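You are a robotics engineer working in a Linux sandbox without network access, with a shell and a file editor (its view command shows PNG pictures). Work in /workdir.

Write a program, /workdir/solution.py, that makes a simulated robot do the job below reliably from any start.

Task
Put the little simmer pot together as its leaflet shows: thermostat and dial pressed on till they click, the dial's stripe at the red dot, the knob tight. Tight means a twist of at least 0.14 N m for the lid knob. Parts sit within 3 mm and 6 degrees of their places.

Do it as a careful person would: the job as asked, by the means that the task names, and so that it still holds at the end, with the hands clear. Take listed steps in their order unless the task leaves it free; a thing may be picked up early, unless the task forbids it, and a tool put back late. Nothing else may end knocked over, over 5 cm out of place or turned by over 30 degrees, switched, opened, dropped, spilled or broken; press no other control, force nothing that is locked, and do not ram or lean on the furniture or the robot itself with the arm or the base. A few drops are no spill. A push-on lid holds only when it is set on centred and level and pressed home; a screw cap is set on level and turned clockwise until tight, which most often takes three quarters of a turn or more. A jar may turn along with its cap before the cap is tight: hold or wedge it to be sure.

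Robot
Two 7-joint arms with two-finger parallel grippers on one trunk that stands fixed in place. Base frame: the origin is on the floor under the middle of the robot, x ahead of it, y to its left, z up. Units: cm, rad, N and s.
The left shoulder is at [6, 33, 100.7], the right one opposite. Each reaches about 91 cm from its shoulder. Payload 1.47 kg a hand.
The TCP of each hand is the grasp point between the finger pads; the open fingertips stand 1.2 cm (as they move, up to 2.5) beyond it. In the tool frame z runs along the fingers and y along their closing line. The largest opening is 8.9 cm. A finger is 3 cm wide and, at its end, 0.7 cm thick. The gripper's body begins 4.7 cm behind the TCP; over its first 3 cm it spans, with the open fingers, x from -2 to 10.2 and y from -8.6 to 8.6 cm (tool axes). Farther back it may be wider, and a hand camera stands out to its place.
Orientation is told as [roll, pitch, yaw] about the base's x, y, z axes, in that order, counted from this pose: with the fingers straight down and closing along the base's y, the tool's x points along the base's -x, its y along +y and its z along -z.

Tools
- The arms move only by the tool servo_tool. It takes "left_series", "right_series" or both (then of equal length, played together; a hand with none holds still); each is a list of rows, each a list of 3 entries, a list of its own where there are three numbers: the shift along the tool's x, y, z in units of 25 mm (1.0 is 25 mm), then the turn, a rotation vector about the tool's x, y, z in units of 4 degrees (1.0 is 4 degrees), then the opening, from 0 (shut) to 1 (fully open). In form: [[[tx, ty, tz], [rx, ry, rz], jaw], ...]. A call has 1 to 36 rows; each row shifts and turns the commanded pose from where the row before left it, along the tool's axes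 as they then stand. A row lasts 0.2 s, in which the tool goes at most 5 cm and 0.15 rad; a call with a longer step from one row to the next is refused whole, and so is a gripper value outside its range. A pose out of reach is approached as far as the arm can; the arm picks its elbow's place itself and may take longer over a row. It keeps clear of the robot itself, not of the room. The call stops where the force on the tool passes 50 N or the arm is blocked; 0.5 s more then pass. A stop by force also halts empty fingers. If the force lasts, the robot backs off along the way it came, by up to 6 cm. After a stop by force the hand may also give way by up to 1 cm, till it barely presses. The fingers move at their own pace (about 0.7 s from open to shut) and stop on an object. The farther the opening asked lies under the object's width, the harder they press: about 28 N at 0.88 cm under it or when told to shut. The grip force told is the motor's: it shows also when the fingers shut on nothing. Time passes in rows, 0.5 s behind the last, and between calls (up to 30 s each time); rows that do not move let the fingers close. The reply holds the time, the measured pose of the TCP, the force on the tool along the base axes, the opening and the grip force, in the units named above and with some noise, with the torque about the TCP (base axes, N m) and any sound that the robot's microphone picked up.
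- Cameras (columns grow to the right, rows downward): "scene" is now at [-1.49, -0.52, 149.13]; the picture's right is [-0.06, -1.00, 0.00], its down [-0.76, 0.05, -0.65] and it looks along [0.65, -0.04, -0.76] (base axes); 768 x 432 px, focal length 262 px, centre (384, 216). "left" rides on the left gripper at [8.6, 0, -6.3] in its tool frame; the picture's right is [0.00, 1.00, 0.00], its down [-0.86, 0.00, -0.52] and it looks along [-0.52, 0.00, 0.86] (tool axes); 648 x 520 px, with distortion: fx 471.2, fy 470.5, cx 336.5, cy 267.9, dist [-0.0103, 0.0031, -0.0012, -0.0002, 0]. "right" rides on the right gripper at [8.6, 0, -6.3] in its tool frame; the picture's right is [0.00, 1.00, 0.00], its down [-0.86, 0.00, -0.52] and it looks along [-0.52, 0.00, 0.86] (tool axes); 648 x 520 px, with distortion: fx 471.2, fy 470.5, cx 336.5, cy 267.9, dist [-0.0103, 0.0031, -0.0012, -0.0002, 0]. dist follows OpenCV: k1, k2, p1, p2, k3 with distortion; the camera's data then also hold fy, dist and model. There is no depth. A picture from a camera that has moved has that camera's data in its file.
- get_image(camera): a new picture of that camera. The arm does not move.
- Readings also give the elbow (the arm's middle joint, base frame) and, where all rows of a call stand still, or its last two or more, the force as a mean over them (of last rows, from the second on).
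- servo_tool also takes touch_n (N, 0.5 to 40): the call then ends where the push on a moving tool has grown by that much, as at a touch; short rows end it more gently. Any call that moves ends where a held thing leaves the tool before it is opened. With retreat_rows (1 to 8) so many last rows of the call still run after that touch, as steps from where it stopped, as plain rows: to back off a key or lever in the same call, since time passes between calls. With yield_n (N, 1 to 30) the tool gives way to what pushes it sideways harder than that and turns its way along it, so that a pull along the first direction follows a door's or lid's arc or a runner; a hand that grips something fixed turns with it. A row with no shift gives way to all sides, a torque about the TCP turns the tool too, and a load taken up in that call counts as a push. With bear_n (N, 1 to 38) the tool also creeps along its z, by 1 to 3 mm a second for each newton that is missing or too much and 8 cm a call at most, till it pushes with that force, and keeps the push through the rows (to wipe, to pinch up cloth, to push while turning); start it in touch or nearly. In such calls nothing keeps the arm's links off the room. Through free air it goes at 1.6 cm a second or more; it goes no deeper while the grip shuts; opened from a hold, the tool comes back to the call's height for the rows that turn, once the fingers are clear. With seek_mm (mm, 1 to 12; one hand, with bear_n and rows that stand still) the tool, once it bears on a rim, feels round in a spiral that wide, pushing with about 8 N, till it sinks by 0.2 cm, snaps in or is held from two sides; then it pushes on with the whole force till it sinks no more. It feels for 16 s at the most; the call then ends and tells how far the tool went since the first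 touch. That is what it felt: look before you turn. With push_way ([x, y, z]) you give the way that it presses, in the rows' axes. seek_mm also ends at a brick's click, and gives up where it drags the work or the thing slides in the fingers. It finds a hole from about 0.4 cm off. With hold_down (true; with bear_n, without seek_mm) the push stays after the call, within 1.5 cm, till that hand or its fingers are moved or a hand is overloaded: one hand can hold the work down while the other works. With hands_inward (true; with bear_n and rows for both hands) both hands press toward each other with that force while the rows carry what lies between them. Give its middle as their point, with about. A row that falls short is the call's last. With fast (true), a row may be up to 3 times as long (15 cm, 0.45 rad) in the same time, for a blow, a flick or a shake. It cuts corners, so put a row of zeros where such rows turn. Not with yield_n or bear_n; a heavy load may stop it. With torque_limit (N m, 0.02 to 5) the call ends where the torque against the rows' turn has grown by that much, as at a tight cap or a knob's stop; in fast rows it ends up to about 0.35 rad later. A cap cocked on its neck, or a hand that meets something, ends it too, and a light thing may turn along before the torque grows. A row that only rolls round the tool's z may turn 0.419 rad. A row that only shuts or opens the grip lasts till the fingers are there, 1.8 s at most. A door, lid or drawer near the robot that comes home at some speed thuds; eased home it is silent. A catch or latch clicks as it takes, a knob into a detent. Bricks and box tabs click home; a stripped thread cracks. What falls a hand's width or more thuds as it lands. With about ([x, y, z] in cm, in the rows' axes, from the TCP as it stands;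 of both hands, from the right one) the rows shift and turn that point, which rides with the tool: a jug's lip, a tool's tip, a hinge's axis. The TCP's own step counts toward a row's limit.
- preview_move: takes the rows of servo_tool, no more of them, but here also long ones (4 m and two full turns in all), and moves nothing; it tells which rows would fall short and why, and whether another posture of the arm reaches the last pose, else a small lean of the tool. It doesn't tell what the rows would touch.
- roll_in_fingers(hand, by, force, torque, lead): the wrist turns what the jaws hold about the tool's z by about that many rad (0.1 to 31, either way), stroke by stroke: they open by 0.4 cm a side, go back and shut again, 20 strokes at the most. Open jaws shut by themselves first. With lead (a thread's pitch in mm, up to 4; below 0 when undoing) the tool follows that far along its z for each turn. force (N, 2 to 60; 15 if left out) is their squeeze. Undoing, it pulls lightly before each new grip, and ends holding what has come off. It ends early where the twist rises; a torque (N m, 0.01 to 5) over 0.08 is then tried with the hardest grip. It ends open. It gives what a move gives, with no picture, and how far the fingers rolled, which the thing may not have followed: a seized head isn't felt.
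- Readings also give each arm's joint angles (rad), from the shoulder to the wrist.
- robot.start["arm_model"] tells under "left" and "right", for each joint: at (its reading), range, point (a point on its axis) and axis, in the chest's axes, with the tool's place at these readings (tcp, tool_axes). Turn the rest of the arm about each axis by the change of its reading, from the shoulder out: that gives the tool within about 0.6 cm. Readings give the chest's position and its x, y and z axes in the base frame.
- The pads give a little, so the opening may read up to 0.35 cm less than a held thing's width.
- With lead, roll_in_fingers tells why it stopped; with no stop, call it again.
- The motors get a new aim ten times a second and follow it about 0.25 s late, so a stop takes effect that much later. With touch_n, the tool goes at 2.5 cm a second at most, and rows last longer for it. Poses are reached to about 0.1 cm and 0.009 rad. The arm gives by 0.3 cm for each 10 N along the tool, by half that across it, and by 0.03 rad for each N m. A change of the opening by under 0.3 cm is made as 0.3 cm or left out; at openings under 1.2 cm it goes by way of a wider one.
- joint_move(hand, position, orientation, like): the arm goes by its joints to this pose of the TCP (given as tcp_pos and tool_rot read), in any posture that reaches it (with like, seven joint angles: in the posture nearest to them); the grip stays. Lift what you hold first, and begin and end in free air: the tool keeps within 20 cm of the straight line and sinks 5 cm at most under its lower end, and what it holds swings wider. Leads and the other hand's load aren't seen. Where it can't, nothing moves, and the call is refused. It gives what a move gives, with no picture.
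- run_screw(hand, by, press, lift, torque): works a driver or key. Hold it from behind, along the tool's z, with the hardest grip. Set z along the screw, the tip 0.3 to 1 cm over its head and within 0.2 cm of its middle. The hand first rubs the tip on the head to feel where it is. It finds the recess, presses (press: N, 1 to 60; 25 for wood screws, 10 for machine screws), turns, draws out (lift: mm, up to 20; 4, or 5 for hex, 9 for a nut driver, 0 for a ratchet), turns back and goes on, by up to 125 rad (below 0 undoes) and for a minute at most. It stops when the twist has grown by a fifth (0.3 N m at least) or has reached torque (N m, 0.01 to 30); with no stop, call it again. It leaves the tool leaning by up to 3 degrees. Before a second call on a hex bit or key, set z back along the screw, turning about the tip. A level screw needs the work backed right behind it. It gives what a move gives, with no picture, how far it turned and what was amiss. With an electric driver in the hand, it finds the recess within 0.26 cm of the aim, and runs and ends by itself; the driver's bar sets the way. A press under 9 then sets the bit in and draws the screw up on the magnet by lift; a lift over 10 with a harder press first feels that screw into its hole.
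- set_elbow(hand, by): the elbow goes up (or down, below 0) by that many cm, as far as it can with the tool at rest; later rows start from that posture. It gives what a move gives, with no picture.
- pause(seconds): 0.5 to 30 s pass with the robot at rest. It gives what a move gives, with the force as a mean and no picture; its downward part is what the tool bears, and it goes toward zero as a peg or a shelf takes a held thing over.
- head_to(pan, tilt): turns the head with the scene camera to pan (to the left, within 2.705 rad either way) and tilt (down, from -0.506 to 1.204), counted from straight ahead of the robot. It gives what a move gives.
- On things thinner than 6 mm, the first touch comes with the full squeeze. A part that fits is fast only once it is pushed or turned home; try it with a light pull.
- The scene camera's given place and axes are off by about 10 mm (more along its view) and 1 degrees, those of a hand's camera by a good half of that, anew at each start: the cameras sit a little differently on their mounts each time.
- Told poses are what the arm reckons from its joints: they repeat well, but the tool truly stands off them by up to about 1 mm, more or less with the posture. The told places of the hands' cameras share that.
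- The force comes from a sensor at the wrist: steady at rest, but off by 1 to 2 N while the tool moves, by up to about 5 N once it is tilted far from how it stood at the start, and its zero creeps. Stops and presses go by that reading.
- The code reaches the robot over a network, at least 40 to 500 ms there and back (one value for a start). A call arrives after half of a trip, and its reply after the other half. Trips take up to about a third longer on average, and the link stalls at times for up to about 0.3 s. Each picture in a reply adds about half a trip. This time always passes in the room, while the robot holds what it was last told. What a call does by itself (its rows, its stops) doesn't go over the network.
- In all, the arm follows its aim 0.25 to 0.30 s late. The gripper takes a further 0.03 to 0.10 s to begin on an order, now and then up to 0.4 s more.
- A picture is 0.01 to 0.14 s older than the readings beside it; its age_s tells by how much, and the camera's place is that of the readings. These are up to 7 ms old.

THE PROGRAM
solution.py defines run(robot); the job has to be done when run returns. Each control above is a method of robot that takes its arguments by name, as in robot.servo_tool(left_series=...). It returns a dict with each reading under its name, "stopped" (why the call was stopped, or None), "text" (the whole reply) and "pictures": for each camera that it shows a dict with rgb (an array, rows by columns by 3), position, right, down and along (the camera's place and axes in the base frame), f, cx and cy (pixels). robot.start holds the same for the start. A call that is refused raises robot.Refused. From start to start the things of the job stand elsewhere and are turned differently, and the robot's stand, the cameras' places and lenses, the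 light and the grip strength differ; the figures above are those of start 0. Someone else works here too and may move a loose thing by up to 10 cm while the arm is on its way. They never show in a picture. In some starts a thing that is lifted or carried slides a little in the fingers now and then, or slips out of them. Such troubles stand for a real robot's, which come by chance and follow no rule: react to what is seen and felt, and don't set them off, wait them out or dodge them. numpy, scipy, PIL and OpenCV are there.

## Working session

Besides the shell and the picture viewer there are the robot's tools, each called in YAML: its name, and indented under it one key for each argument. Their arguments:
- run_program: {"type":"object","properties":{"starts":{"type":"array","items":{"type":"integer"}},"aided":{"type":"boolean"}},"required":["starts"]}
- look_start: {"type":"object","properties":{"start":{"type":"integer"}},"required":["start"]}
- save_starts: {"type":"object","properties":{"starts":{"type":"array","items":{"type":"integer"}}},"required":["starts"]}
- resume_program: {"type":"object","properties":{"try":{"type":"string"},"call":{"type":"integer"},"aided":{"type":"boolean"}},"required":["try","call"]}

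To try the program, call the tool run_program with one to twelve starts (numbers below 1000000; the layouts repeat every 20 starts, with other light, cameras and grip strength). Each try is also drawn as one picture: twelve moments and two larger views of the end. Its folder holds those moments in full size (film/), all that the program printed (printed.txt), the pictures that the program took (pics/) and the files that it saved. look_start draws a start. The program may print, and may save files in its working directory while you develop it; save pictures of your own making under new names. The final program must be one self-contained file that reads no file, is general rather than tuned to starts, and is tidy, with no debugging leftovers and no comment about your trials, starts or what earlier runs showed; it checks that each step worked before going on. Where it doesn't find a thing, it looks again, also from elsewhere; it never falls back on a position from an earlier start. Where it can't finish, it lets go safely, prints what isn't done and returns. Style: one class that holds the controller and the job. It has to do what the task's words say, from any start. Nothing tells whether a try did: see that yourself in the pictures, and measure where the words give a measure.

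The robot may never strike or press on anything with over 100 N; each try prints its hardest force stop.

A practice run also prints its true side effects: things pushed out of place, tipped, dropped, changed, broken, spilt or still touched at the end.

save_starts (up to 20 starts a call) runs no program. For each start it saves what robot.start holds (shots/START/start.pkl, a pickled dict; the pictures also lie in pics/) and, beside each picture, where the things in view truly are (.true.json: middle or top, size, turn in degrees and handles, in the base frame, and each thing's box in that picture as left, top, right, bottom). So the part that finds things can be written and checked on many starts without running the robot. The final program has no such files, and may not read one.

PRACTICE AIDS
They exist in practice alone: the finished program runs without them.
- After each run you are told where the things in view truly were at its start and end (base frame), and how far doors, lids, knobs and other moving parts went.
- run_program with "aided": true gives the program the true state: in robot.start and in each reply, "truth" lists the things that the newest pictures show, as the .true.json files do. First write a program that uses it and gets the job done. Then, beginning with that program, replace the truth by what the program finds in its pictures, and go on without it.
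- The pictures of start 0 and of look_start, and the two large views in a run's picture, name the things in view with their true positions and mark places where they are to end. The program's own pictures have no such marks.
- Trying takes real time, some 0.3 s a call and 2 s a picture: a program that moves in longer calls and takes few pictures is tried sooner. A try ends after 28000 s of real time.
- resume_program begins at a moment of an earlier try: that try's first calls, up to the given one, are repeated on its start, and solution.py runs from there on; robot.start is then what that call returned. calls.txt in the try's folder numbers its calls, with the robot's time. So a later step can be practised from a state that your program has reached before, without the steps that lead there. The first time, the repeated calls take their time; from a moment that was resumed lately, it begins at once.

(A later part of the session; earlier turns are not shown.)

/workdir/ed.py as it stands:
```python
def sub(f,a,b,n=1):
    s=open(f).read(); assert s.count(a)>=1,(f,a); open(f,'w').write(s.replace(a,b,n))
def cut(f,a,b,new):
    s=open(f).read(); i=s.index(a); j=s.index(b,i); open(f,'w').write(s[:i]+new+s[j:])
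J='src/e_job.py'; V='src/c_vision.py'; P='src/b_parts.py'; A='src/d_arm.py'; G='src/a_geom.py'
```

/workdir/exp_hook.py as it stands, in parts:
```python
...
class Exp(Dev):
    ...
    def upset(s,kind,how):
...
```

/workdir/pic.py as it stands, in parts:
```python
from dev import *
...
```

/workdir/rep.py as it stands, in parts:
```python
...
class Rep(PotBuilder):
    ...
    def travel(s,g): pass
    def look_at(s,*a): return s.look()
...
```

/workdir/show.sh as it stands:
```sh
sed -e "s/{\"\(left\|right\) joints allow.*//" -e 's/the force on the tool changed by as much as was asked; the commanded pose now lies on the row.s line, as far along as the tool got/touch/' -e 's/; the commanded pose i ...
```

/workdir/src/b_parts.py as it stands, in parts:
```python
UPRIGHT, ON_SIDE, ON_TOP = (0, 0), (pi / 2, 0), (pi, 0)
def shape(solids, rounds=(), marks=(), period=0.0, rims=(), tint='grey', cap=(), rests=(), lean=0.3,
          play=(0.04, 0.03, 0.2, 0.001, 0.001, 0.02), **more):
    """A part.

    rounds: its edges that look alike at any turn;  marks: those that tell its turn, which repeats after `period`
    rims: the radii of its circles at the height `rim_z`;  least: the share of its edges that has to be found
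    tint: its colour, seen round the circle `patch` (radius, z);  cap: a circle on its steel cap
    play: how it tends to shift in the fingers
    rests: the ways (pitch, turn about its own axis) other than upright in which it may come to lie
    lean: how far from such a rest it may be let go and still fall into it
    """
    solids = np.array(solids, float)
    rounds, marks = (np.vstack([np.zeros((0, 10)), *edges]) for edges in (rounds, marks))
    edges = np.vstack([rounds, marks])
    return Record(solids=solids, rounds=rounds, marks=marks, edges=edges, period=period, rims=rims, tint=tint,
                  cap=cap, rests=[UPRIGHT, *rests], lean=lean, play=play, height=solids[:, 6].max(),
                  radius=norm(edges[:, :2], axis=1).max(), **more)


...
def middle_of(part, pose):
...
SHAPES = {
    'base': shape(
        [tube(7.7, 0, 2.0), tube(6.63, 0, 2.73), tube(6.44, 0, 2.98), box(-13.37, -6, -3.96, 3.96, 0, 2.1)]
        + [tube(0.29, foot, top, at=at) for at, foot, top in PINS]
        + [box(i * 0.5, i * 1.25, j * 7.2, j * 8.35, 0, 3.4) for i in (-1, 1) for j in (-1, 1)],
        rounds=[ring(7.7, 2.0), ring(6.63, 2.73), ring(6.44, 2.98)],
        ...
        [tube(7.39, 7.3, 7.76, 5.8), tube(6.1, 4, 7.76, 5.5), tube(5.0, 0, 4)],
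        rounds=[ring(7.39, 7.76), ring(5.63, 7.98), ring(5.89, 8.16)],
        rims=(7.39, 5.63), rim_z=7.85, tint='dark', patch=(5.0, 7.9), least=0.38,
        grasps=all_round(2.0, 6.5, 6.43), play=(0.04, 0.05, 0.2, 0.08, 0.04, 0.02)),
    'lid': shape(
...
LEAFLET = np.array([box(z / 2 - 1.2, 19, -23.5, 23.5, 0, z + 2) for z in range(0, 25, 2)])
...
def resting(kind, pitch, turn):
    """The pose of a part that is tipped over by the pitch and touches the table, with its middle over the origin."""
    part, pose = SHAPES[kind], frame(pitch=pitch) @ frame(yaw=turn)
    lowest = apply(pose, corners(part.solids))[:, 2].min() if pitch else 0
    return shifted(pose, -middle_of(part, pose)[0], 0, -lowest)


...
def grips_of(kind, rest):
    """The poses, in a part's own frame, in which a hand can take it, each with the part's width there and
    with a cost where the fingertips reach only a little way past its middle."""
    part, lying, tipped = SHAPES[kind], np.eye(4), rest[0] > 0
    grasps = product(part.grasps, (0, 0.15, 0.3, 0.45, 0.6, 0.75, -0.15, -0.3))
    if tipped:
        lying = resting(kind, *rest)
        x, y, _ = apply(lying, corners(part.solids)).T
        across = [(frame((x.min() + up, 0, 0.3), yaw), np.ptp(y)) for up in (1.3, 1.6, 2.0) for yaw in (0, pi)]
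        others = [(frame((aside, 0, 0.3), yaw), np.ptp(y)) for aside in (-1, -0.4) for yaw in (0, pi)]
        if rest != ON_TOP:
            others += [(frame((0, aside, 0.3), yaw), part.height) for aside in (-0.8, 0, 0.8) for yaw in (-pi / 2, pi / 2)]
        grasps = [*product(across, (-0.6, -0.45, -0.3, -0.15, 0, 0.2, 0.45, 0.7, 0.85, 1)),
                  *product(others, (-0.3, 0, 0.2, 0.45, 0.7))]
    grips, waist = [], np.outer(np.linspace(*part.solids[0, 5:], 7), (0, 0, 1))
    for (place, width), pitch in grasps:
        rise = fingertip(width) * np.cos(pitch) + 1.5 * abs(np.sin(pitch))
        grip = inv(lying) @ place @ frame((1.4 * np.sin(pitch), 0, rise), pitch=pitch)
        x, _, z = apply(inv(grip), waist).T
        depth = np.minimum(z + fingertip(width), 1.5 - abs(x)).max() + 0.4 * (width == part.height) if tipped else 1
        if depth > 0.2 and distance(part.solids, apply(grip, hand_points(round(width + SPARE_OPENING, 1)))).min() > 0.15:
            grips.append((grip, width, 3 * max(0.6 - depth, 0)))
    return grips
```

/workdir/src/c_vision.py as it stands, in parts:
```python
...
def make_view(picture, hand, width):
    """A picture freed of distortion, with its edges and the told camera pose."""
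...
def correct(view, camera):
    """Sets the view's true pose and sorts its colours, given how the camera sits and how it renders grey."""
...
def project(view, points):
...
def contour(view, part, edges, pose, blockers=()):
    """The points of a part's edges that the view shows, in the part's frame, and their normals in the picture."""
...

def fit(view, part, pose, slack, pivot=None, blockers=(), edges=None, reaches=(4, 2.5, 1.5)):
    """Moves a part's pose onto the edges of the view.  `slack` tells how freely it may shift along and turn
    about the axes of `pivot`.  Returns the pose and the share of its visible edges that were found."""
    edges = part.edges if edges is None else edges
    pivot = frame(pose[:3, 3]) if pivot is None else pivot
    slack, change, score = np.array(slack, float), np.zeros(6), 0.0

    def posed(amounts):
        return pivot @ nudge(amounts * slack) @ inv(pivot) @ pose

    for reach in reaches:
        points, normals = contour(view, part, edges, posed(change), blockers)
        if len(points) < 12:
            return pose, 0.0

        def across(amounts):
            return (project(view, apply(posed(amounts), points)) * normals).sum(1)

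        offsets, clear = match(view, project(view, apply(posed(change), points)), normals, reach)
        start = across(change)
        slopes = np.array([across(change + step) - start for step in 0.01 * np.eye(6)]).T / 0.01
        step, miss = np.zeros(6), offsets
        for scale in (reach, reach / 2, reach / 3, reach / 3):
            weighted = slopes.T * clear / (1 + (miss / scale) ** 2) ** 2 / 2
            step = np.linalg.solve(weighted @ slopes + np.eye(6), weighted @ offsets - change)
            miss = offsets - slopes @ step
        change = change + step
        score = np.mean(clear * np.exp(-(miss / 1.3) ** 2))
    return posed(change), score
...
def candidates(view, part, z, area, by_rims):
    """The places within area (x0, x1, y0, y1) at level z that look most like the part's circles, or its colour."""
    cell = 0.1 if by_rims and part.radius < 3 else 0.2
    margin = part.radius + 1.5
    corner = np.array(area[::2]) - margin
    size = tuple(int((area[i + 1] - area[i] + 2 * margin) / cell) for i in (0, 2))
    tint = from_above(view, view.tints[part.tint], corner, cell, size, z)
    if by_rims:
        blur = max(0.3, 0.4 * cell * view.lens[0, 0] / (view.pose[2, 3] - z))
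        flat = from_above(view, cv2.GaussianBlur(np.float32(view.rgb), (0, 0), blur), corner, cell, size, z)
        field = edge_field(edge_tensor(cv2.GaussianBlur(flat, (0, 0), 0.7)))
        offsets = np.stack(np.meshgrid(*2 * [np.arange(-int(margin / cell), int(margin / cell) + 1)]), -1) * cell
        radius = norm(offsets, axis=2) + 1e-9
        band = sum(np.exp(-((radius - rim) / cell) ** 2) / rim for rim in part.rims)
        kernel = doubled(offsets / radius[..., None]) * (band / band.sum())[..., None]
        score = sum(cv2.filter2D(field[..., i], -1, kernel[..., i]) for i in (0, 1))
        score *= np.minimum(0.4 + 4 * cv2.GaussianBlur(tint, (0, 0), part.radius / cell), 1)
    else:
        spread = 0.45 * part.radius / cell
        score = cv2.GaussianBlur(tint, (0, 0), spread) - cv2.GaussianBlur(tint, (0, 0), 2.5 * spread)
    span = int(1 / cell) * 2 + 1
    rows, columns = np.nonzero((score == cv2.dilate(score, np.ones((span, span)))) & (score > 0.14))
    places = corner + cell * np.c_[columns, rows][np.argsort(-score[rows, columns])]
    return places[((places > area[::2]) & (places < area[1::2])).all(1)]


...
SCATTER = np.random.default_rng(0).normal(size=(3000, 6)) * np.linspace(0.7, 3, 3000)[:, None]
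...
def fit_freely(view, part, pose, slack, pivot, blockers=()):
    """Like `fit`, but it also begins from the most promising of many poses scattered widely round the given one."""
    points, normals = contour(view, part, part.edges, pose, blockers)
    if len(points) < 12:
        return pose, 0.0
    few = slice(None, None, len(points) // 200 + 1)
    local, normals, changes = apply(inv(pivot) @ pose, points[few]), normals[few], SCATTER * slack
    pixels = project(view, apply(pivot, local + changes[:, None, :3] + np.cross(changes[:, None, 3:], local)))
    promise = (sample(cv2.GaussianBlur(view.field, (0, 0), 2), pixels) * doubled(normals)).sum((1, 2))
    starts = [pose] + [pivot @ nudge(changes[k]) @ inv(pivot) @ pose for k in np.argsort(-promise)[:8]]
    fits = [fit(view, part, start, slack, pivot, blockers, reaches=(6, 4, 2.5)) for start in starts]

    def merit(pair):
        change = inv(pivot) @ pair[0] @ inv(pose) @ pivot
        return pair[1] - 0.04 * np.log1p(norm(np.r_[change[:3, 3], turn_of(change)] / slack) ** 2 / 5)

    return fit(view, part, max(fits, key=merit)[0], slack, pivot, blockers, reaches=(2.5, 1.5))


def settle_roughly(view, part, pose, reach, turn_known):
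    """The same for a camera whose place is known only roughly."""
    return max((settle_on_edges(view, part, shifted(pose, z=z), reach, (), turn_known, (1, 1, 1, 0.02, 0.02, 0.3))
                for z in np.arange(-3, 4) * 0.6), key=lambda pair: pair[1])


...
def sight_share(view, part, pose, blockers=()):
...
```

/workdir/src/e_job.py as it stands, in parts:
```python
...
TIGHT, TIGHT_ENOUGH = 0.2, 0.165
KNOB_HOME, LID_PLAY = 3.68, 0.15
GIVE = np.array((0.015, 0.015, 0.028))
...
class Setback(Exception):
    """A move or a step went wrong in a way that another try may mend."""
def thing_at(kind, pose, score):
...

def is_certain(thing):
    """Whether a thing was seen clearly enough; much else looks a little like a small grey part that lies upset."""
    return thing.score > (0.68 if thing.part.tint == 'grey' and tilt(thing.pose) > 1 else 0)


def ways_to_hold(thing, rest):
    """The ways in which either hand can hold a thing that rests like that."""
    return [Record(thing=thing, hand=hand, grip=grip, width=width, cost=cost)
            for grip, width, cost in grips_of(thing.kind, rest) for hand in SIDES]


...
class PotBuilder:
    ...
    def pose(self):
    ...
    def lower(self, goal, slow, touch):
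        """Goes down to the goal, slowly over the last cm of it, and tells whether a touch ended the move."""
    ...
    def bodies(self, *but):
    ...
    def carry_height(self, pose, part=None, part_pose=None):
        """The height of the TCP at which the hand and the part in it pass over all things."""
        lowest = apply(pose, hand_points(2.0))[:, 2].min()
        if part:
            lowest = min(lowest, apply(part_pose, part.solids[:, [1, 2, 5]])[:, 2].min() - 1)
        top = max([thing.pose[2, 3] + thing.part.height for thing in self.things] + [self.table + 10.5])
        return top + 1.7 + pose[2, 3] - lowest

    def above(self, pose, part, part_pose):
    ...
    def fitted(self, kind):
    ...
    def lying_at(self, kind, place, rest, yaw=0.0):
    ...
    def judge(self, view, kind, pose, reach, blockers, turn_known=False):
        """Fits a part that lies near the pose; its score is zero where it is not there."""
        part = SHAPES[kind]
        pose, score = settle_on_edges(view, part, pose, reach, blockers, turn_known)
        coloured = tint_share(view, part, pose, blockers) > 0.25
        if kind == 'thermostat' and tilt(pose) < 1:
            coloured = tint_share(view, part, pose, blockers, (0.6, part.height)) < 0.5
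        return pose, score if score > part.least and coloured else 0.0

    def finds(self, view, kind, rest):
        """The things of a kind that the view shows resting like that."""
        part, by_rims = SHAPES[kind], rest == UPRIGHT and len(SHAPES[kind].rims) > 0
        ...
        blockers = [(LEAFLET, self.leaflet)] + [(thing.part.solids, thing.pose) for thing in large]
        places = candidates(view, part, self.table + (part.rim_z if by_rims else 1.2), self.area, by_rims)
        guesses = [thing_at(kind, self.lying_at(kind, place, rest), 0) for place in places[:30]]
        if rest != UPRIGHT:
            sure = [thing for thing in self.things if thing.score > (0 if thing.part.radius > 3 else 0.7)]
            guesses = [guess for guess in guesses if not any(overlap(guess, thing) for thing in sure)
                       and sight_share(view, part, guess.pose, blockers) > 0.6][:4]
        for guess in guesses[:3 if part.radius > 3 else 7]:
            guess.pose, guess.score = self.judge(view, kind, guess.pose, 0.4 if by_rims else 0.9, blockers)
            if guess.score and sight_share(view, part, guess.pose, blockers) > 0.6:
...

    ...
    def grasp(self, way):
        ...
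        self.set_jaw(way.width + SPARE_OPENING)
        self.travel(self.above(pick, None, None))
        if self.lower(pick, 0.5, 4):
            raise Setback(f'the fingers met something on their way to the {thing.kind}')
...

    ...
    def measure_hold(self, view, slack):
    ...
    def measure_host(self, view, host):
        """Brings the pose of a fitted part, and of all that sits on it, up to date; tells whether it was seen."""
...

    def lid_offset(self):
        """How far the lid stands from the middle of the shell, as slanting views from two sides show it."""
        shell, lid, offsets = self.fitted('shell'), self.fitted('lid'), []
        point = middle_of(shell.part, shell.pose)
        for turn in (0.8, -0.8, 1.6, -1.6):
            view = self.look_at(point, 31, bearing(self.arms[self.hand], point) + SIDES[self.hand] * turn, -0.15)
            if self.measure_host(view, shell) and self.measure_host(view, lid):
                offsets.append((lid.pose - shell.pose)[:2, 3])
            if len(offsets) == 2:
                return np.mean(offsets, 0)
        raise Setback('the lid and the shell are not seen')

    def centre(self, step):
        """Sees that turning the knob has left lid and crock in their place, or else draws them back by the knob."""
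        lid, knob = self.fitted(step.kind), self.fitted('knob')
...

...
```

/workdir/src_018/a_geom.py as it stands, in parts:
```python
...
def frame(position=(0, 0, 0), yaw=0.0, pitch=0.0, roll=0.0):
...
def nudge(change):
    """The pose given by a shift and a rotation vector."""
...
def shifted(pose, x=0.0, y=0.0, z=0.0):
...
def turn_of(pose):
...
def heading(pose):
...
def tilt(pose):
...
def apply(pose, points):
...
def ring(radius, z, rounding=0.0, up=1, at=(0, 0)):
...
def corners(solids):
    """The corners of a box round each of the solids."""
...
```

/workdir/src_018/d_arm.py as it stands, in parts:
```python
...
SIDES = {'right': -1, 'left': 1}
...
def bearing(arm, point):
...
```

View /workdir/v/a.png

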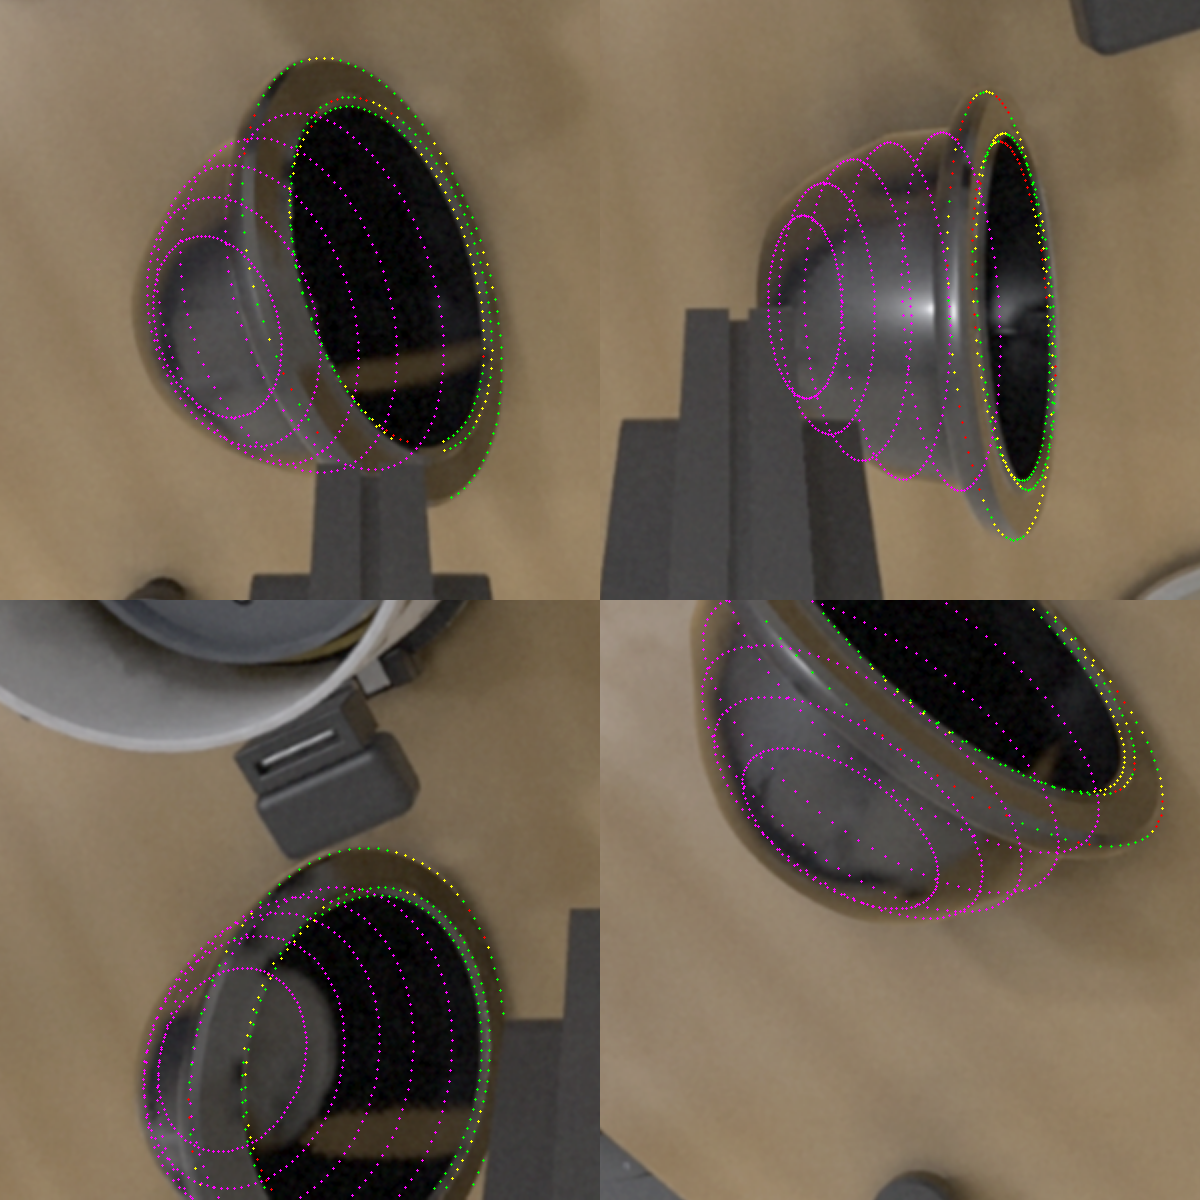

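```bash
cd /workdir && cat > /tmp/e3.py <<'E'
from ed import *
sub(P,"rounds=[ring(7.39, 7.76), ring(5.63, 7.98), ring(5.89, 8.16)],","rounds=[ring(7.39, 7.76), ring(5.63, 7.98), ring(5.89, 8.16), ring(3.7, 0)],")
sub(P,"play=(0.04, 0.05, 0.2, 0.08, 0.04, 0.02)),","play=(0.04, 0.05, 0.2, 0.08, 0.04, 0.02), rests=((1.125, 0),)),")
sub(P,"lowest = apply(pose, corners(part.solids))[:, 2].min() if pitch else 0","lowest = apply(pose, part.rounds[:, :3] if len(part.rounds) else part.corners)[:, 2].min() if pitch else 0")
sub(P,"x, y, _ = apply(lying, corners(part.solids)).T","x, y, _ = apply(lying, part.corners).T")
sub(P,"part, lying, tipped = SHAPES[kind], np.eye(4), rest[0] > 0","part, lying, tipped = SHAPES[kind], np.eye(4), rest[0] > 0 and SHAPES[kind].small")
sub(P,"""    return Record(solids=solids, rounds=rounds, marks=marks, edges=edges, period=period, rims=rims, tint=tint,
                  cap=cap, rests=[UPRIGHT, *rests], lean=lean, play=play, height=solids[:, 6].max(),
                  radius=norm(edges[:, :2], axis=1).max(), **more)""","""    radius = norm(edges[:, :2], axis=1).max()
    return Record(solids=solids, corners=corners(solids), rounds=rounds, marks=marks, edges=edges, period=period,
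                  rims=rims, tint=tint, cap=cap, rests=[UPRIGHT, *rests], lean=lean, play=play,
                  height=solids[:, 6].max(), radius=radius, small=radius < 3, **more)""")
for f in (V,J):
    s=open(f).read().replace('part.radius < 3','part.small'); open(f,'w').write(s)
sub(J,"(0 if thing.part.radius > 3 else 0.7)","0.7 * thing.part.small")
sub(J,"guesses[:3 if part.radius > 3 else 7]","guesses[:7 if part.small else 3]")
sub(J,"0.4 if by_rims else 0.9, blockers)","0.4 if by_rims else max(0.9, 0.45 * part.radius), blockers)")
sub(J,"self.table + (part.rim_z if by_rims else 1.2)","self.table + (part.rim_z if by_rims else middle_of(part, resting(kind, *rest))[2])")
sub(J,"apply(part_pose, part.solids[:, [1, 2, 5]])[:, 2].min() - 1)","apply(part_pose, part.corners)[:, 2].min() - 1)")
sub(J,"top = max([thing.pose[2, 3] + thing.part.height for thing in self.things] + [self.table + 10.5])",
 "top = max([apply(thing.pose, thing.part.corners)[:, 2].max() for thing in self.things] + [self.table + 10.5])")
sub(J,"""        self.travel(self.above(pick, None, None))
        if self.lower(pick, 0.5, 4):""","""        stops = [pick] if thing.part.small or tilt(thing.pose) < 0.5 else [shifted(pick, *3 * thing.pose[:3, 2]), pick]
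        self.travel(self.above(stops[0], None, None))
        if any(self.lower(stop, 0.5, 4) for stop in stops):""")
sub(J,"""much else looks a little like a small grey part that lies upset.\"\"\"
    return thing.score > (0.68 if thing.part.tint == 'grey' and tilt(thing.pose) > 1 else 0)""","""much else looks a little like a part that lies upset.\"\"\"
    return thing.score > (0.68 if thing.part.tint == 'grey' else 0.5) * (tilt(thing.pose) > 1)""")
# lid offset across the view
cut(J,"    def lid_offset(self):","    def centre(",'''    def lid_offset(self):
        """How far the lid stands from the middle of the shell, from how far to the side two slanting views show it."""
        shell, lid, sides, offsets = self.fitted('shell'), self.fitted('lid'), [], []
        point = middle_of(shell.part, shell.pose)
        for turn in (0.8, -0.8, 1.6, -1.6, 2.4, -2.4):
            view = self.look_at(point, 31, bearing(self.arms[self.hand], point) + SIDES[self.hand] * turn, -0.15)
            if self.measure_host(view, shell) and self.measure_host(view, lid):
                sides.append(view.pose[:2, 0])
                offsets.append((lid.pose - shell.pose)[:2, 3] @ sides[-1])
                if np.linalg.matrix_rank(sides, 0.6) == 2:
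                    return np.linalg.lstsq(sides, offsets, rcond=None)[0]
        raise Setback('the lid and the shell are not seen')

''')
sub(J,"KNOB_HOME, LID_PLAY = 3.68, 0.15","KNOB_HOME, LID_PLAY = 3.68, 0.1")
E
PYTHONPATH=. python3 /tmp/e3.py && grep -n "radius [<>] 3" src/*.py; cat rep.py | head -30; cat > t23.py <<'E'
import glob,pickle,sys,time
exec(''.join(open(f).read() for f in sorted(glob.glob('/workdir/src/*.py'))))
np.set_printoptions(precision=2,suppress=True,linewidth=200)
def load(f):
    r=pickle.load(open(f,'rb')); h,p=list(r['pictures'].items())[0]; L=r['last']; H=frame(L[h+'_tcp_pos'],*L[h+'_tool_rot'][::-1])
    b=PotBuilder.__new__(PotBuilder); b.table,b.area,b.leaflet,b.held=r['table'],r['area'],r['leaflet'],None; b.things=[]
    for k,P,s,fi,he in r['things']:
        t=thing_at(k,P,s); t.fitted=fi; b.things.append(t)
        if he: b.held=t
    return b,correct(make_view(p,H,L[h+'_width']),r['cameras'][h]),r
if __name__=='__main__':
  for n in range(56,76):
    b,v,r=load(glob.glob('runs/019_start108/im%03d*'%n)[0]); t0=time.time()
    print(n,[(middle_of(t.part,t.pose),'%.2f %.2f'%(heading(t.pose),t.score)) for t in b.finds(v,'crock',(1.125,0))],'true share %.2f'%sight_share(v,SHAPES['crock'],frame((50.75,-23.2,b.table))@resting('crock',1.125,0)),'%.1fs'%(time.time()-t0))
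E
python3 t23.py
```

```text
src/b_parts.py:21:                  height=solids[:, 6].max(), radius=radius, small=radius < 3, **more)
import resource,sys,glob,pickle,time
exec(''.join(open(f).read() for f in sorted(glob.glob('/workdir/src/*.py'))))
np.set_printoptions(precision=2,suppress=True,linewidth=200)
def kind_of(t): return t['name'].split()[-1]
def check(t,T):
    c=middle_of(t.part,t.pose); C=[x for x in T if kind_of(x)==t.kind]
    if not C: return '?'
    x=min(C,key=lambda x:norm(c[:2]-x['centre'][:2])); e=norm(c[:2]-x['centre'][:2]); dt=np.degrees(tilt(t.pose))-x['tilt']; da=0
    if t.part.period and x['tilt']<10: da=np.degrees(wrap(heading(t.pose)-np.radians(x['yaw'])-{'dial':-pi/2,'shield':pi/2,'plate':pi/2}.get(t.kind,0),t.part.period))
    return '' if t.kind=='base' or (e<0.4 and abs(dt)<25 and abs(da)<8) else '!!(e%.1f t%.0f a%.0f)'%(e,dt,da)
class R:
    start=pickle.load(open('shots/11/start.pkl','rb'))
    class Refused(Exception): pass
class Rep(PotBuilder):
    n=0; T=[]
    def travel(s,g): pass
    def look_at(s,*a): return s.look()
    def search_for(s,*a): pass
    def look(s):
        r=pickle.load(open(s.F[s.n],'rb')); s.n+=1; s.now=r['last']; s.T=s.T+r['truth']
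        return correct(make_view(r['pictures'][s.hand], s.pose(), float(s.reading('width'))), s.cameras[s.hand])
def load(f):
    r=pickle.load(open(f,'rb')); b=Rep(R); b.hand=list(r['pictures'])[0]; b.cameras,b.table,b.area,b.leaflet=r['cameras'],r['table'],r['area'],r['leaflet']; b.F=[f]
    for k,P,s,fit_,held in r['things']:
        t=thing_at(k,P,s); t.fitted=fit_; b.things.append(t)
        if held: b.held=t; b.hold=r['hold']
    b.base=b.things[0] if b.things else None
    return b,b.look()
if __name__=='__main__':
  for d in sys.argv[2:]:
56 [] true share 0.43 0.0s
57 [(array([ 50.79, -23.12,  79.  ]), '-0.01 0.64')] true share 0.93 0.5s
58 [] true share 0.91 0.0s
59 [(array([ 50.67, -23.28,  79.  ]), '-0.00 0.70')] true share 0.78 0.4s
60 [(array([ 50.76, -22.81,  79.  ]), '-0.09 0.45')] true share 0.67 0.4s
61 [] true share 0.55 0.4s
62 [] true share 0.00 0.0s
63 [] true share 0.00 0.0s
64 [] true share 0.00 0.0s
65 [] true share 0.00 0.0s
66 [(array([ 50.77, -22.9 ,  79.  ]), '-0.05 0.43')] true share 0.88 0.5s
67 [(array([ 50.58, -23.22,  79.  ]), '0.03 0.39')] true share 1.00 0.5s
68 [(array([ 50.59, -23.14,  79.  ]), '0.01 0.63')] true share 0.96 0.4s
69 [(array([ 50.63, -22.79,  79.  ]), '-0.01 0.56')] true share 0.69 0.4s
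70 [] true share 0.18 0.0s
71 [] true share 0.00 0.0s
72 [] true share 0.00 0.0s
73 [] true share 0.00 0.0s
74 [] true share 0.00 0.0s
75 [] true share 0.20 0.0s
```

```bash
cd /workdir && cat > t24.py <<'E'
from t23 import *
import re
out=[]
for d in sys.argv[1:]:
    F=sorted(glob.glob(d+'/im*.pkl')); log=open(d+'/printed.txt').read()
    used={int(n) for n in re.findall(r'im (\d+) ',log)}
    for f in F[12:]:
        n=int(f.split('/im')[1][:3])
        if n in used: continue
        r=pickle.load(open(f,'rb')); h,p=list(r['pictures'].items())[0]
        c=[(k,P) for k,P,s,fi,he in r['things'] if not fi and k in('handle','knob','spacer','dial') and norm(P[:3,3]-p['position'])<29]
        if not c: continue
        b,v,r=load(f)
        for t in b.things:
            if t.fitted or t.kind not in('handle','knob','spacer','dial') or norm(t.pose[:3,3]-v.pose[:3,3])>29 or norm(project(v,t.pose[:3,3])-(336,268))>110: continue
            bl=b.bodies(t)+[(LEAFLET,b.leaflet)]; res=[]
            for rest in t.part.rests:
                P,s=b.judge(v,t.kind,b.lying_at(t.kind,middle_of(t.part,t.pose),rest),1.0,bl); res.append((s,len(contour(v,t.part,t.part.edges,P,bl)[0])))
            T=[x['tilt'] for x in r['truth'] or [] if t.kind in x['name'] and norm(x['centre'][:2]-middle_of(t.part,t.pose)[:2])<1.5]
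            if max(s for s,_ in res[1:])>res[0][0]-0.1: print(f[5:23],t.kind,'true',T,' '.join('%.2f/%d'%x for x in res),flush=True)
            out.append(t.kind)
print({k:out.count(k) for k in set(out)})
E
(python3 t24.py runs/019_start10[0-4] runs/017_start4[0-5] > /tmp/a.txt &  python3 t24.py runs/019_start10[5-9] runs/018_start6[2679] runs/018_start7* > /tmp/b.txt; wait); cat /tmp/a.txt /tmp/b.txt | sed 's/0\./\./g'
```

```text
019_start101/im056 handle true [] .77/191 .69/219 .00/169 .82/169
019_start101/im060 handle true [] .75/191 .68/219 .00/167 .80/169
019_start101/im064 handle true [] .76/191 .70/219 .00/167 .81/169
019_start101/im068 handle true [] .76/191 .69/219 .00/167 .79/169
019_start101/im072 handle true [] .76/191 .69/219 .00/168 .81/169
019_start103/im061 handle true [] .00/44 .00/44 .00/51 .00/23
019_start103/im065 handle true [] .68/221 .63/199 .00/167 .74/169
019_start103/im067 handle true [] .70/223 .00/229 .61/191 .00/133
019_start103/im069 handle true [] .69/221 .60/204 .00/195 .71/169
{'handle': 22, 'dial': 6, 'spacer': 17}
019_start105/im022 spacer true [] .00/0 .00/0
019_start106/im052 handle true [] .71/220 .59/249 .57/232 .64/186
019_start107/im024 spacer true [] .00/27 .00/50
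019_start109/im022 spacer true [] .00/0 .00/0
019_start109/im028 spacer true [] .00/0 .00/33
018_start62/im021_ spacer true [0] .75/33 .87/12
018_start69/im021_ dial true [180] .58/193 .42/194 .74/197
018_start69/im023_ dial true [89] .00/193 .56/161 .36/197
018_start72/im036_ spacer true [90] .00/87 .87/73
018_start74/im029_ knob true [] .00/184 .00/249 .00/249 .00/214
018_start74/im035_ knob true [] .00/183 .00/249 .00/195 .00/214
018_start74/im041_ knob true [] .00/184 .00/249 .00/249 .00/214
018_start74/im049_ knob true [] .00/184 .00/249 .00/198 .00/215
018_start74/im055_ knob true [] .00/183 .00/249 .00/249 .00/214
018_start74/im061_ knob true [] .00/184 .00/249 .00/248 .00/215
018_start74/im065_ knob true [] .00/126 .00/223 .00/189 .00/193
018_start74/im068_ handle true [0] .00/26 .00/0 .00/8 .00/21
018_start74/im068_ knob true [0] .00/185 .00/247 .00/249 .00/214
018_start74/im070_ handle true [0] .62/207 .00/236 .61/195 .76/187
018_start74/im075_ spacer true [90] .00/55 .74/58
018_start74/im076_ spacer true [90] .00/87 .81/72
{'spacer': 35, 'handle': 17, 'dial': 14, 'knob': 15}
```

```bash
cd /workdir && cat > /tmp/e4.py <<'E'
from ed import *
sub(J,"""        return pose, score if score > part.least and coloured else 0.0
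""","""        doubt = 0.16 * (part.tint == 'grey' and tilt(pose) > 1)
        return pose, score - doubt if score > part.least and coloured else 0.0
""")
sub(J,'''"""Fits a part that lies near the pose; its score is zero where it is not there."""''','''"""Fits a part that lies near the pose.  Its score is zero where it is not there, and is marked down for a
        grey part that lies upset, since much else looks like one."""''')
cut(J,"def is_certain(","def ways_to_hold(",'''def is_certain(thing):
    return thing.score > (0.5 if tilt(thing.pose) > 1 else 0)


''')
E
PYTHONPATH=. python3 /tmp/e4.py; sh show.sh runs/019_start103 190 | sed -n '/^30[0-9] plan handle/,/plan crock/p' | grep -v "rub\|host"; python3 pic.py 019_start103 handle 52 53 54 55 57 59 61 63
```

```text
52 belief [ 46.51 -15.22  89.01] axis [0. 0. 1.] held []
53 belief [ 46.51 -15.18  84.82] axis [0.01 0.   1.  ]  []
54 belief [ 46.52 -15.19  84.86] axis [ 0.01 -0.06  1.  ] held []
55 belief [ 46.36 -15.09  84.94] axis [0. 0. 1.]  []
57 belief [ 46.26 -15.09  85.02] axis [ 0. -0.  1.]  []
59 belief [ 46.28 -15.12  84.91] axis [ 0. -0.  1.]  []
61 belief [ 46.37 -15.19  84.73] axis [ 0.01 -0.11  0.99]  []
63 belief [ 45.73 -15.16  88.83] axis [-0. -0.  1.] held []
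```

View /workdir/v/a.png

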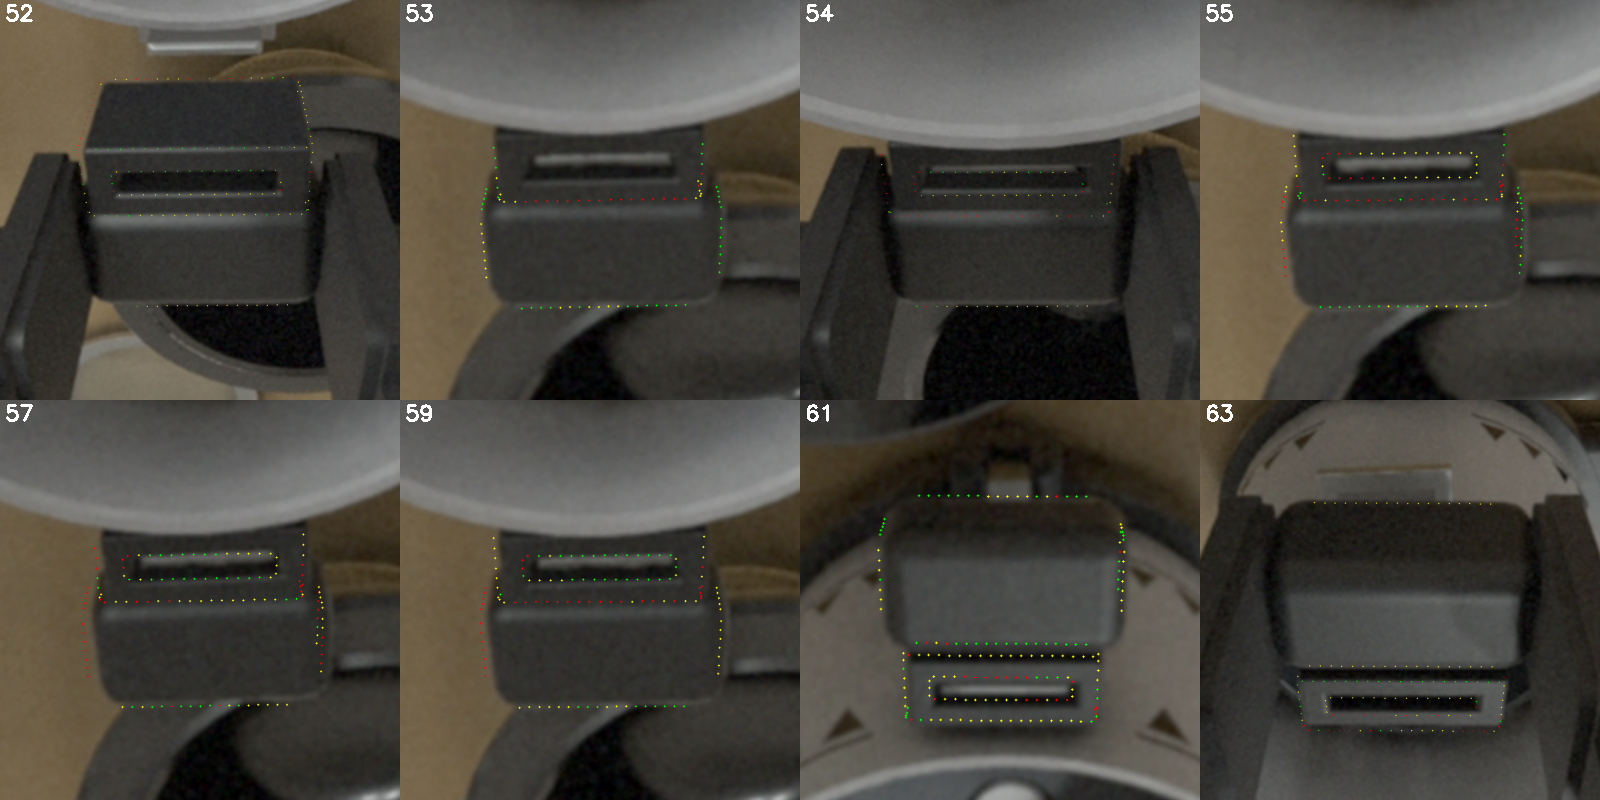

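```bash
cd /workdir && sh show.sh runs/019_start103 150 | awk '$1+0>=298 && $1+0<=440 || /^the/' | grep -v " rub "
```

```text
305 im 51 hold handle .52 w 4.2 [-.03 .02 -.02 . .01 .52] 
310 im 52 hold handle .64 w 4.2 [.2 .01 -.25 .02 -.15 .06] 
310 im 52 host shell .54 [-.02 -.03 -.01 . . .19] 
314 lowered handle touch rel base [.06 -9.14 11.21 .32 .1 -89.75] F [.1 -.4 .2] w 4.2
318 lowered handle touch rel base [-.03 -9.12 9.63 -.54 .16 -89.64] F [.5 -1.3 .4] w 4.2
323 im 53 host shell .67 [-.11 -.03 -.11 . . -1.23] 
323 im 53 inspect handle BAD .68 [.15 .21 -.08] [-.65 3.54 1.31] 
331 im 54 hold handle .46 w 4.2 [-.11 .14 -.02 -.04 .01 .64] 
333 lowered handle touch rel base [-.17 -9.03 9.76 -.1 .02 -91.32] F [2.7 -.5 .3] w 4.2
338 im 55 host shell .68 [.06 -.05 .01 . . -1.18] 
338 im 55 inspect handle BAD .69 [.17 .33 -.13] [-.98 3.24 1.88] 
346 im 56 hold handle .40 w 4.25 [-.12 .04 .02 -.04 -.05 .81] 
348 lowered handle touch rel base [-.27 -9.02 9.84 .17 .27 -92.34] F [1.9 .3 .4] w 4.2
353 im 57 host shell .68 [-.03 .05 .01 . . .44] 
353 im 57 inspect handle BAD .67 [.1 .19 -.18] [-.66 6.65 1. ] 
361 im 58 hold handle .34 w 4.2 [-.02 .05 -. -.01 -. .1 ] 
363 lowered handle touch rel base [-.25 -9.05 9.73 .08 .29 -91.83] F [3.1 -.3 .7] w 4.2
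368 im 59 host shell .70 [-. . -.02 . . -1.94] 
368 im 59 inspect handle BAD .70 [.11 .48 -.2 ] [-.47 6.44 3.04] 
the handle does not stay in its place
370 plan handle right cost 3.5 at [46.36 -15.08] s0.70 yaw 1.58>1.51 tilt .11>0.00 .7s
372 plan handle right cost 2.9 at [46.3 -14.92] s0.68 yaw 1.59>1.51 tilt .11>0.00 .5s
380 im 62 hold handle .50 w 4.25 [.06 -.02 -.02 .01 -.02 -.13] 
385 im 63 hold handle .52 w 4.25 [.01 .04 -.07 . .02 -.04] 
385 im 63 host shell .69 [. -.05 -.04 . . 3.89] 
389 lowered handle touch rel base [-.14 -8.99 11.38 .01 .04 -90.25] F [.2 .2 -.2] w 4.25
391 lowered handle touch rel base [-.08 -8.95 9.75 .1 .13 -89.85] F [1.2 1.5 -1.1] w 4.25
396 im 64 host shell .56 [.26 -.01 .11 . . .18] 
396 im 64 inspect handle OK .74 [-.04 -.01 -.05] [5.35 -.56 -2.91] 
396 plan handle right cost 5.3 at [27.24 -35.63] s0.63 yaw 1.37>1.59 tilt .45>0.45 .6s
the handle does not lie as it was seen
400 plan handle None 1.2s
400 plan handle right cost 3.7 at [27.55 -34.19] s0.74 yaw 2.94>-1.57 tilt .30>0.30 4.9s
the handle does not lie as it was seen
404 plan handle right cost 6.1 at [27.32 -35.62] s0.70 yaw 1.38>1.59 tilt .45>0.45 .3s
406 plan handle right cost 5.5 at [27.21 -35.63] s0.68 yaw 1.37>1.59 tilt .45>0.45 .2s
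414 im 70 hold handle .45 w 4.2 [-.02 .02 -.02 -.19 -.04 .4 ] 
419 im 71 hold handle .67 w 4.2 [.06 -.03 -.13 .06 . -.13] 
419 im 71 host shell .69 [-.16 .07 -.12 . . -.56] 
423 lowered handle touch rel base [.04 8.91 9.63 -.26 -.14 89.76] F [.7 -.2 -.4] w 4.2
428 im 72 host shell .67 [-.02 .05 .09 . . .17] 
428 im 72 inspect handle OK .72 [.02 -.01 -.12] [-1.27 3.45 .28] 
428 plan crock right cost 1.3 at [49.86 -24.01] s0.58 yaw 1.69>1.84 tilt .00>0.00 1.0s
430 plan crock right cost 1.3 at [49.77 -24.42] s0.44 yaw 1.72>1.84 tilt .00>0.00 1.3s
438 im 74 hold crock .54 w 1.93 [.29 .12 -.08 -.11 -.1 -2.13] 
```

```bash
cd /workdir && cp -r src /tmp/src_old && cat > /tmp/e5.py <<'E'
from ed import *
sub(V,"def fit(view, part, pose, slack, pivot=None, blockers=(), edges=None, reaches=(4, 2.5, 1.5)):","def fit(view, part, pose, slack, pivot=None, blockers=(), edges=None, reaches=(4, 2.5, 1.5), start=(0,) * 6):")
sub(V,"""about the axes of `pivot`.  Returns the pose and the share of its visible edges that were found.\"\"\"""",
"""about the axes of `pivot`, `start` at how many times the slack to begin.  Returns the pose and the share
    of its visible edges that were found.\"\"\"""")
sub(V,"np.array(slack, float), np.zeros(6), 0.0","np.array(slack, float), np.array(start, float), 0.0")
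sub(V,"""        start = across(change)
        slopes = np.array([across(change + step) - start for""","""        here = across(change)
        slopes = np.array([across(change + step) - here for""")
cut(V,"    starts = [pose] + [pivot @ nudge(changes[k])","def settle_roughly",'''
    def tried(start):
        found, score = fit(view, part, pose, slack, pivot, blockers, None, (6, 4, 2.5), start)
        move = inv(pivot) @ found @ inv(pose) @ pivot
        change = np.r_[move[:3, 3], turn_of(move)] / slack
        return score - 0.04 * np.log1p(change @ change / 5), change

    _, best = max(map(tried, [np.zeros(6), *SCATTER[np.argsort(-promise)[:8]]]), key=lambda pair: pair[0])
    return fit(view, part, pose, slack, pivot, blockers, None, (2.5, 1.5), best)


''')
E
PYTHONPATH=. python3 /tmp/e5.py; cat > t25.py <<'E'
import glob,pickle,sys,time,re,os
SRC=os.environ.get('SRC','/workdir/src')
exec(''.join(open(f).read() for f in sorted(glob.glob(SRC+'/*.py'))))
exec(open('t23.py').read().split("if __name__")[0].split('linewidth=200)')[1]); np.set_printoptions(precision=2,suppress=True,linewidth=200)
exec(os.environ.get('PRE',''))
def true_mid(T,kind,near):
    C=[t for t in T if t['name'].split()[-1]==kind]
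    if not C: return None
    t=min(C,key=lambda t:norm(t['centre']-near)); c=np.array(t['centre']); a=np.radians(t['yaw'])
    return c+(2.9*np.array((-np.sin(a),np.cos(a),0)) if kind=='base' else 0),a
R={}
for d in sorted(glob.glob('runs/01[4-8]_*')):
    log=open(d+'/printed.txt').read(); seen=set()
    for n,k,h in re.findall(r'im (\d+) hold (\w+).*\n.*im \1 host (\w+)',log):
        if (k,h) in seen and k not in('spacer','handle'): continue
        seen.add((k,h)); b,v,r=load(glob.glob(d+'/im%03d*'%int(n))[0]); b.hold=r['hold']; b.bracing=[]; b.base=b.things[0]
        if not hasattr(v,'pose') or not r['truth']: continue
        host=b.fitted(h); host.level={'base':0,'shell':2.17,'crock':5.67,'lid':12.97}[h]; h0=b.hold
        try: b.measure_hold(v,b.held.part.play)
        except Setback: continue
        if not b.measure_host(v,host): continue
        P=v.hand@b.hold; m=middle_of(b.held.part,P); A=true_mid(r['truth'],k,m); B=true_mid(r['truth'],h,host.pose[:3,3])
        if A is None or B is None: continue
        Rz=frame(yaw=heading(v.hand))[:2,:2]; e=((m-A[0])[:2]-(host.pose[:3,3]-B[0])[:2])@Rz
        R.setdefault(k,[]).append((*e,*((m-A[0])[:2]@Rz),(b.hold-h0)[2,3]))
for k,x in R.items():
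    x=np.array(x); print('%-10s n%2d'%(k,len(x)),'rel mean',x[:,:2].mean(0),'std',x[:,:2].std(0),'rms %.3f max %.2f'%(np.sqrt((x[:,:2]**2).sum(1).mean()),norm(x[:,:2],axis=1).max()),'| dz med %.2f'%np.median(x[:,4]),np.percentile(x[:,4],(5,25,75,95)))
E
(SRC=/tmp/src_old python3 t25.py > /tmp/a.txt 2>&1 & python3 t25.py > /tmp/b.txt 2>&1; wait); cat /tmp/a.txt; echo; cat /tmp/b.txt
```

```text
dial       n16 rel mean [0.04 0.02] std [0.1  0.12] rms 0.157 max 0.34 | dz med -0.02 [-0.24 -0.09  0.07  0.19]
shield     n14 rel mean [-0.04 -0.01] std [0.05 0.05] rms 0.084 max 0.17 | dz med -0.06 [-0.29 -0.09 -0.02  0.03]
thermostat n12 rel mean [-0.04  0.03] std [0.07 0.08] rms 0.115 max 0.21 | dz med -0.01 [-0.11 -0.02  0.02  0.06]
spacer     n36 rel mean [-0.05 -0.01] std [0.06 0.06] rms 0.094 max 0.16 | dz med -0.01 [-0.09 -0.04  0.02  0.04]
plate      n12 rel mean [ 0.01 -0.02] std [0.05 0.05] rms 0.074 max 0.14 | dz med -0.16 [-0.53 -0.18 -0.12 -0.06]
shell      n12 rel mean [ 0.02 -0.  ] std [0.06 0.04] rms 0.078 max 0.11 | dz med -0.10 [-0.15 -0.13 -0.09 -0.06]
handle     n24 rel mean [ 0.03 -0.01] std [0.06 0.08] rms 0.102 max 0.18 | dz med -0.01 [-0.1  -0.06  0.04  0.11]
crock      n11 rel mean [0.02 0.02] std [0.06 0.05] rms 0.080 max 0.15 | dz med -0.34 [-0.79 -0.59 -0.3  -0.1 ]
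lid        n11 rel mean [-0.   -0.01] std [0.08 0.06] rms 0.102 max 0.26 | dz med -0.00 [-0.18 -0.05  0.01  0.03]
knob       n10 rel mean [-0.03  0.01] std [0.04 0.03] rms 0.059 max 0.10 | dz med -0.03 [-0.21 -0.08 -0.01  0.02]

dial       n16 rel mean [0.02 0.  ] std [0.18 0.12] rms 0.220 max 0.55 | dz med -0.00 [-0.07 -0.02  0.02  0.08]
shield     n14 rel mean [-0.03 -0.02] std [0.05 0.05] rms 0.082 max 0.16 | dz med -0.06 [-0.28 -0.1  -0.03  0.03]
thermostat n12 rel mean [-0.05  0.02] std [0.08 0.07] rms 0.125 max 0.23 | dz med -0.01 [-0.05 -0.04  0.    0.07]
spacer     n36 rel mean [-0.06 -0.01] std [0.07 0.06] rms 0.112 max 0.22 | dz med -0.00 [-0.05 -0.02  0.03  0.07]
plate      n12 rel mean [ 0.   -0.01] std [0.05 0.06] rms 0.075 max 0.14 | dz med -0.16 [-0.51 -0.17 -0.12 -0.05]
shell      n12 rel mean [ 0.02 -0.02] std [0.06 0.05] rms 0.080 max 0.11 | dz med -0.11 [-0.15 -0.13 -0.09 -0.07]
handle     n24 rel mean [ 0.02 -0.02] std [0.06 0.08] rms 0.107 max 0.28 | dz med -0.03 [-0.1  -0.06  0.02  0.09]
crock      n11 rel mean [0.04 0.01] std [0.08 0.04] rms 0.094 max 0.22 | dz med -0.34 [-0.76 -0.52 -0.29 -0.19]
lid        n10 rel mean [0.02 0.  ] std [0.04 0.05] rms 0.064 max 0.09 | dz med -0.01 [-0.19 -0.06  0.01  0.01]
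knob       n10 rel mean [-0.05  0.02] std [0.06 0.03] rms 0.081 max 0.16 | dz med -0.02 [-0.14 -0.06 -0.01  0.02]
```

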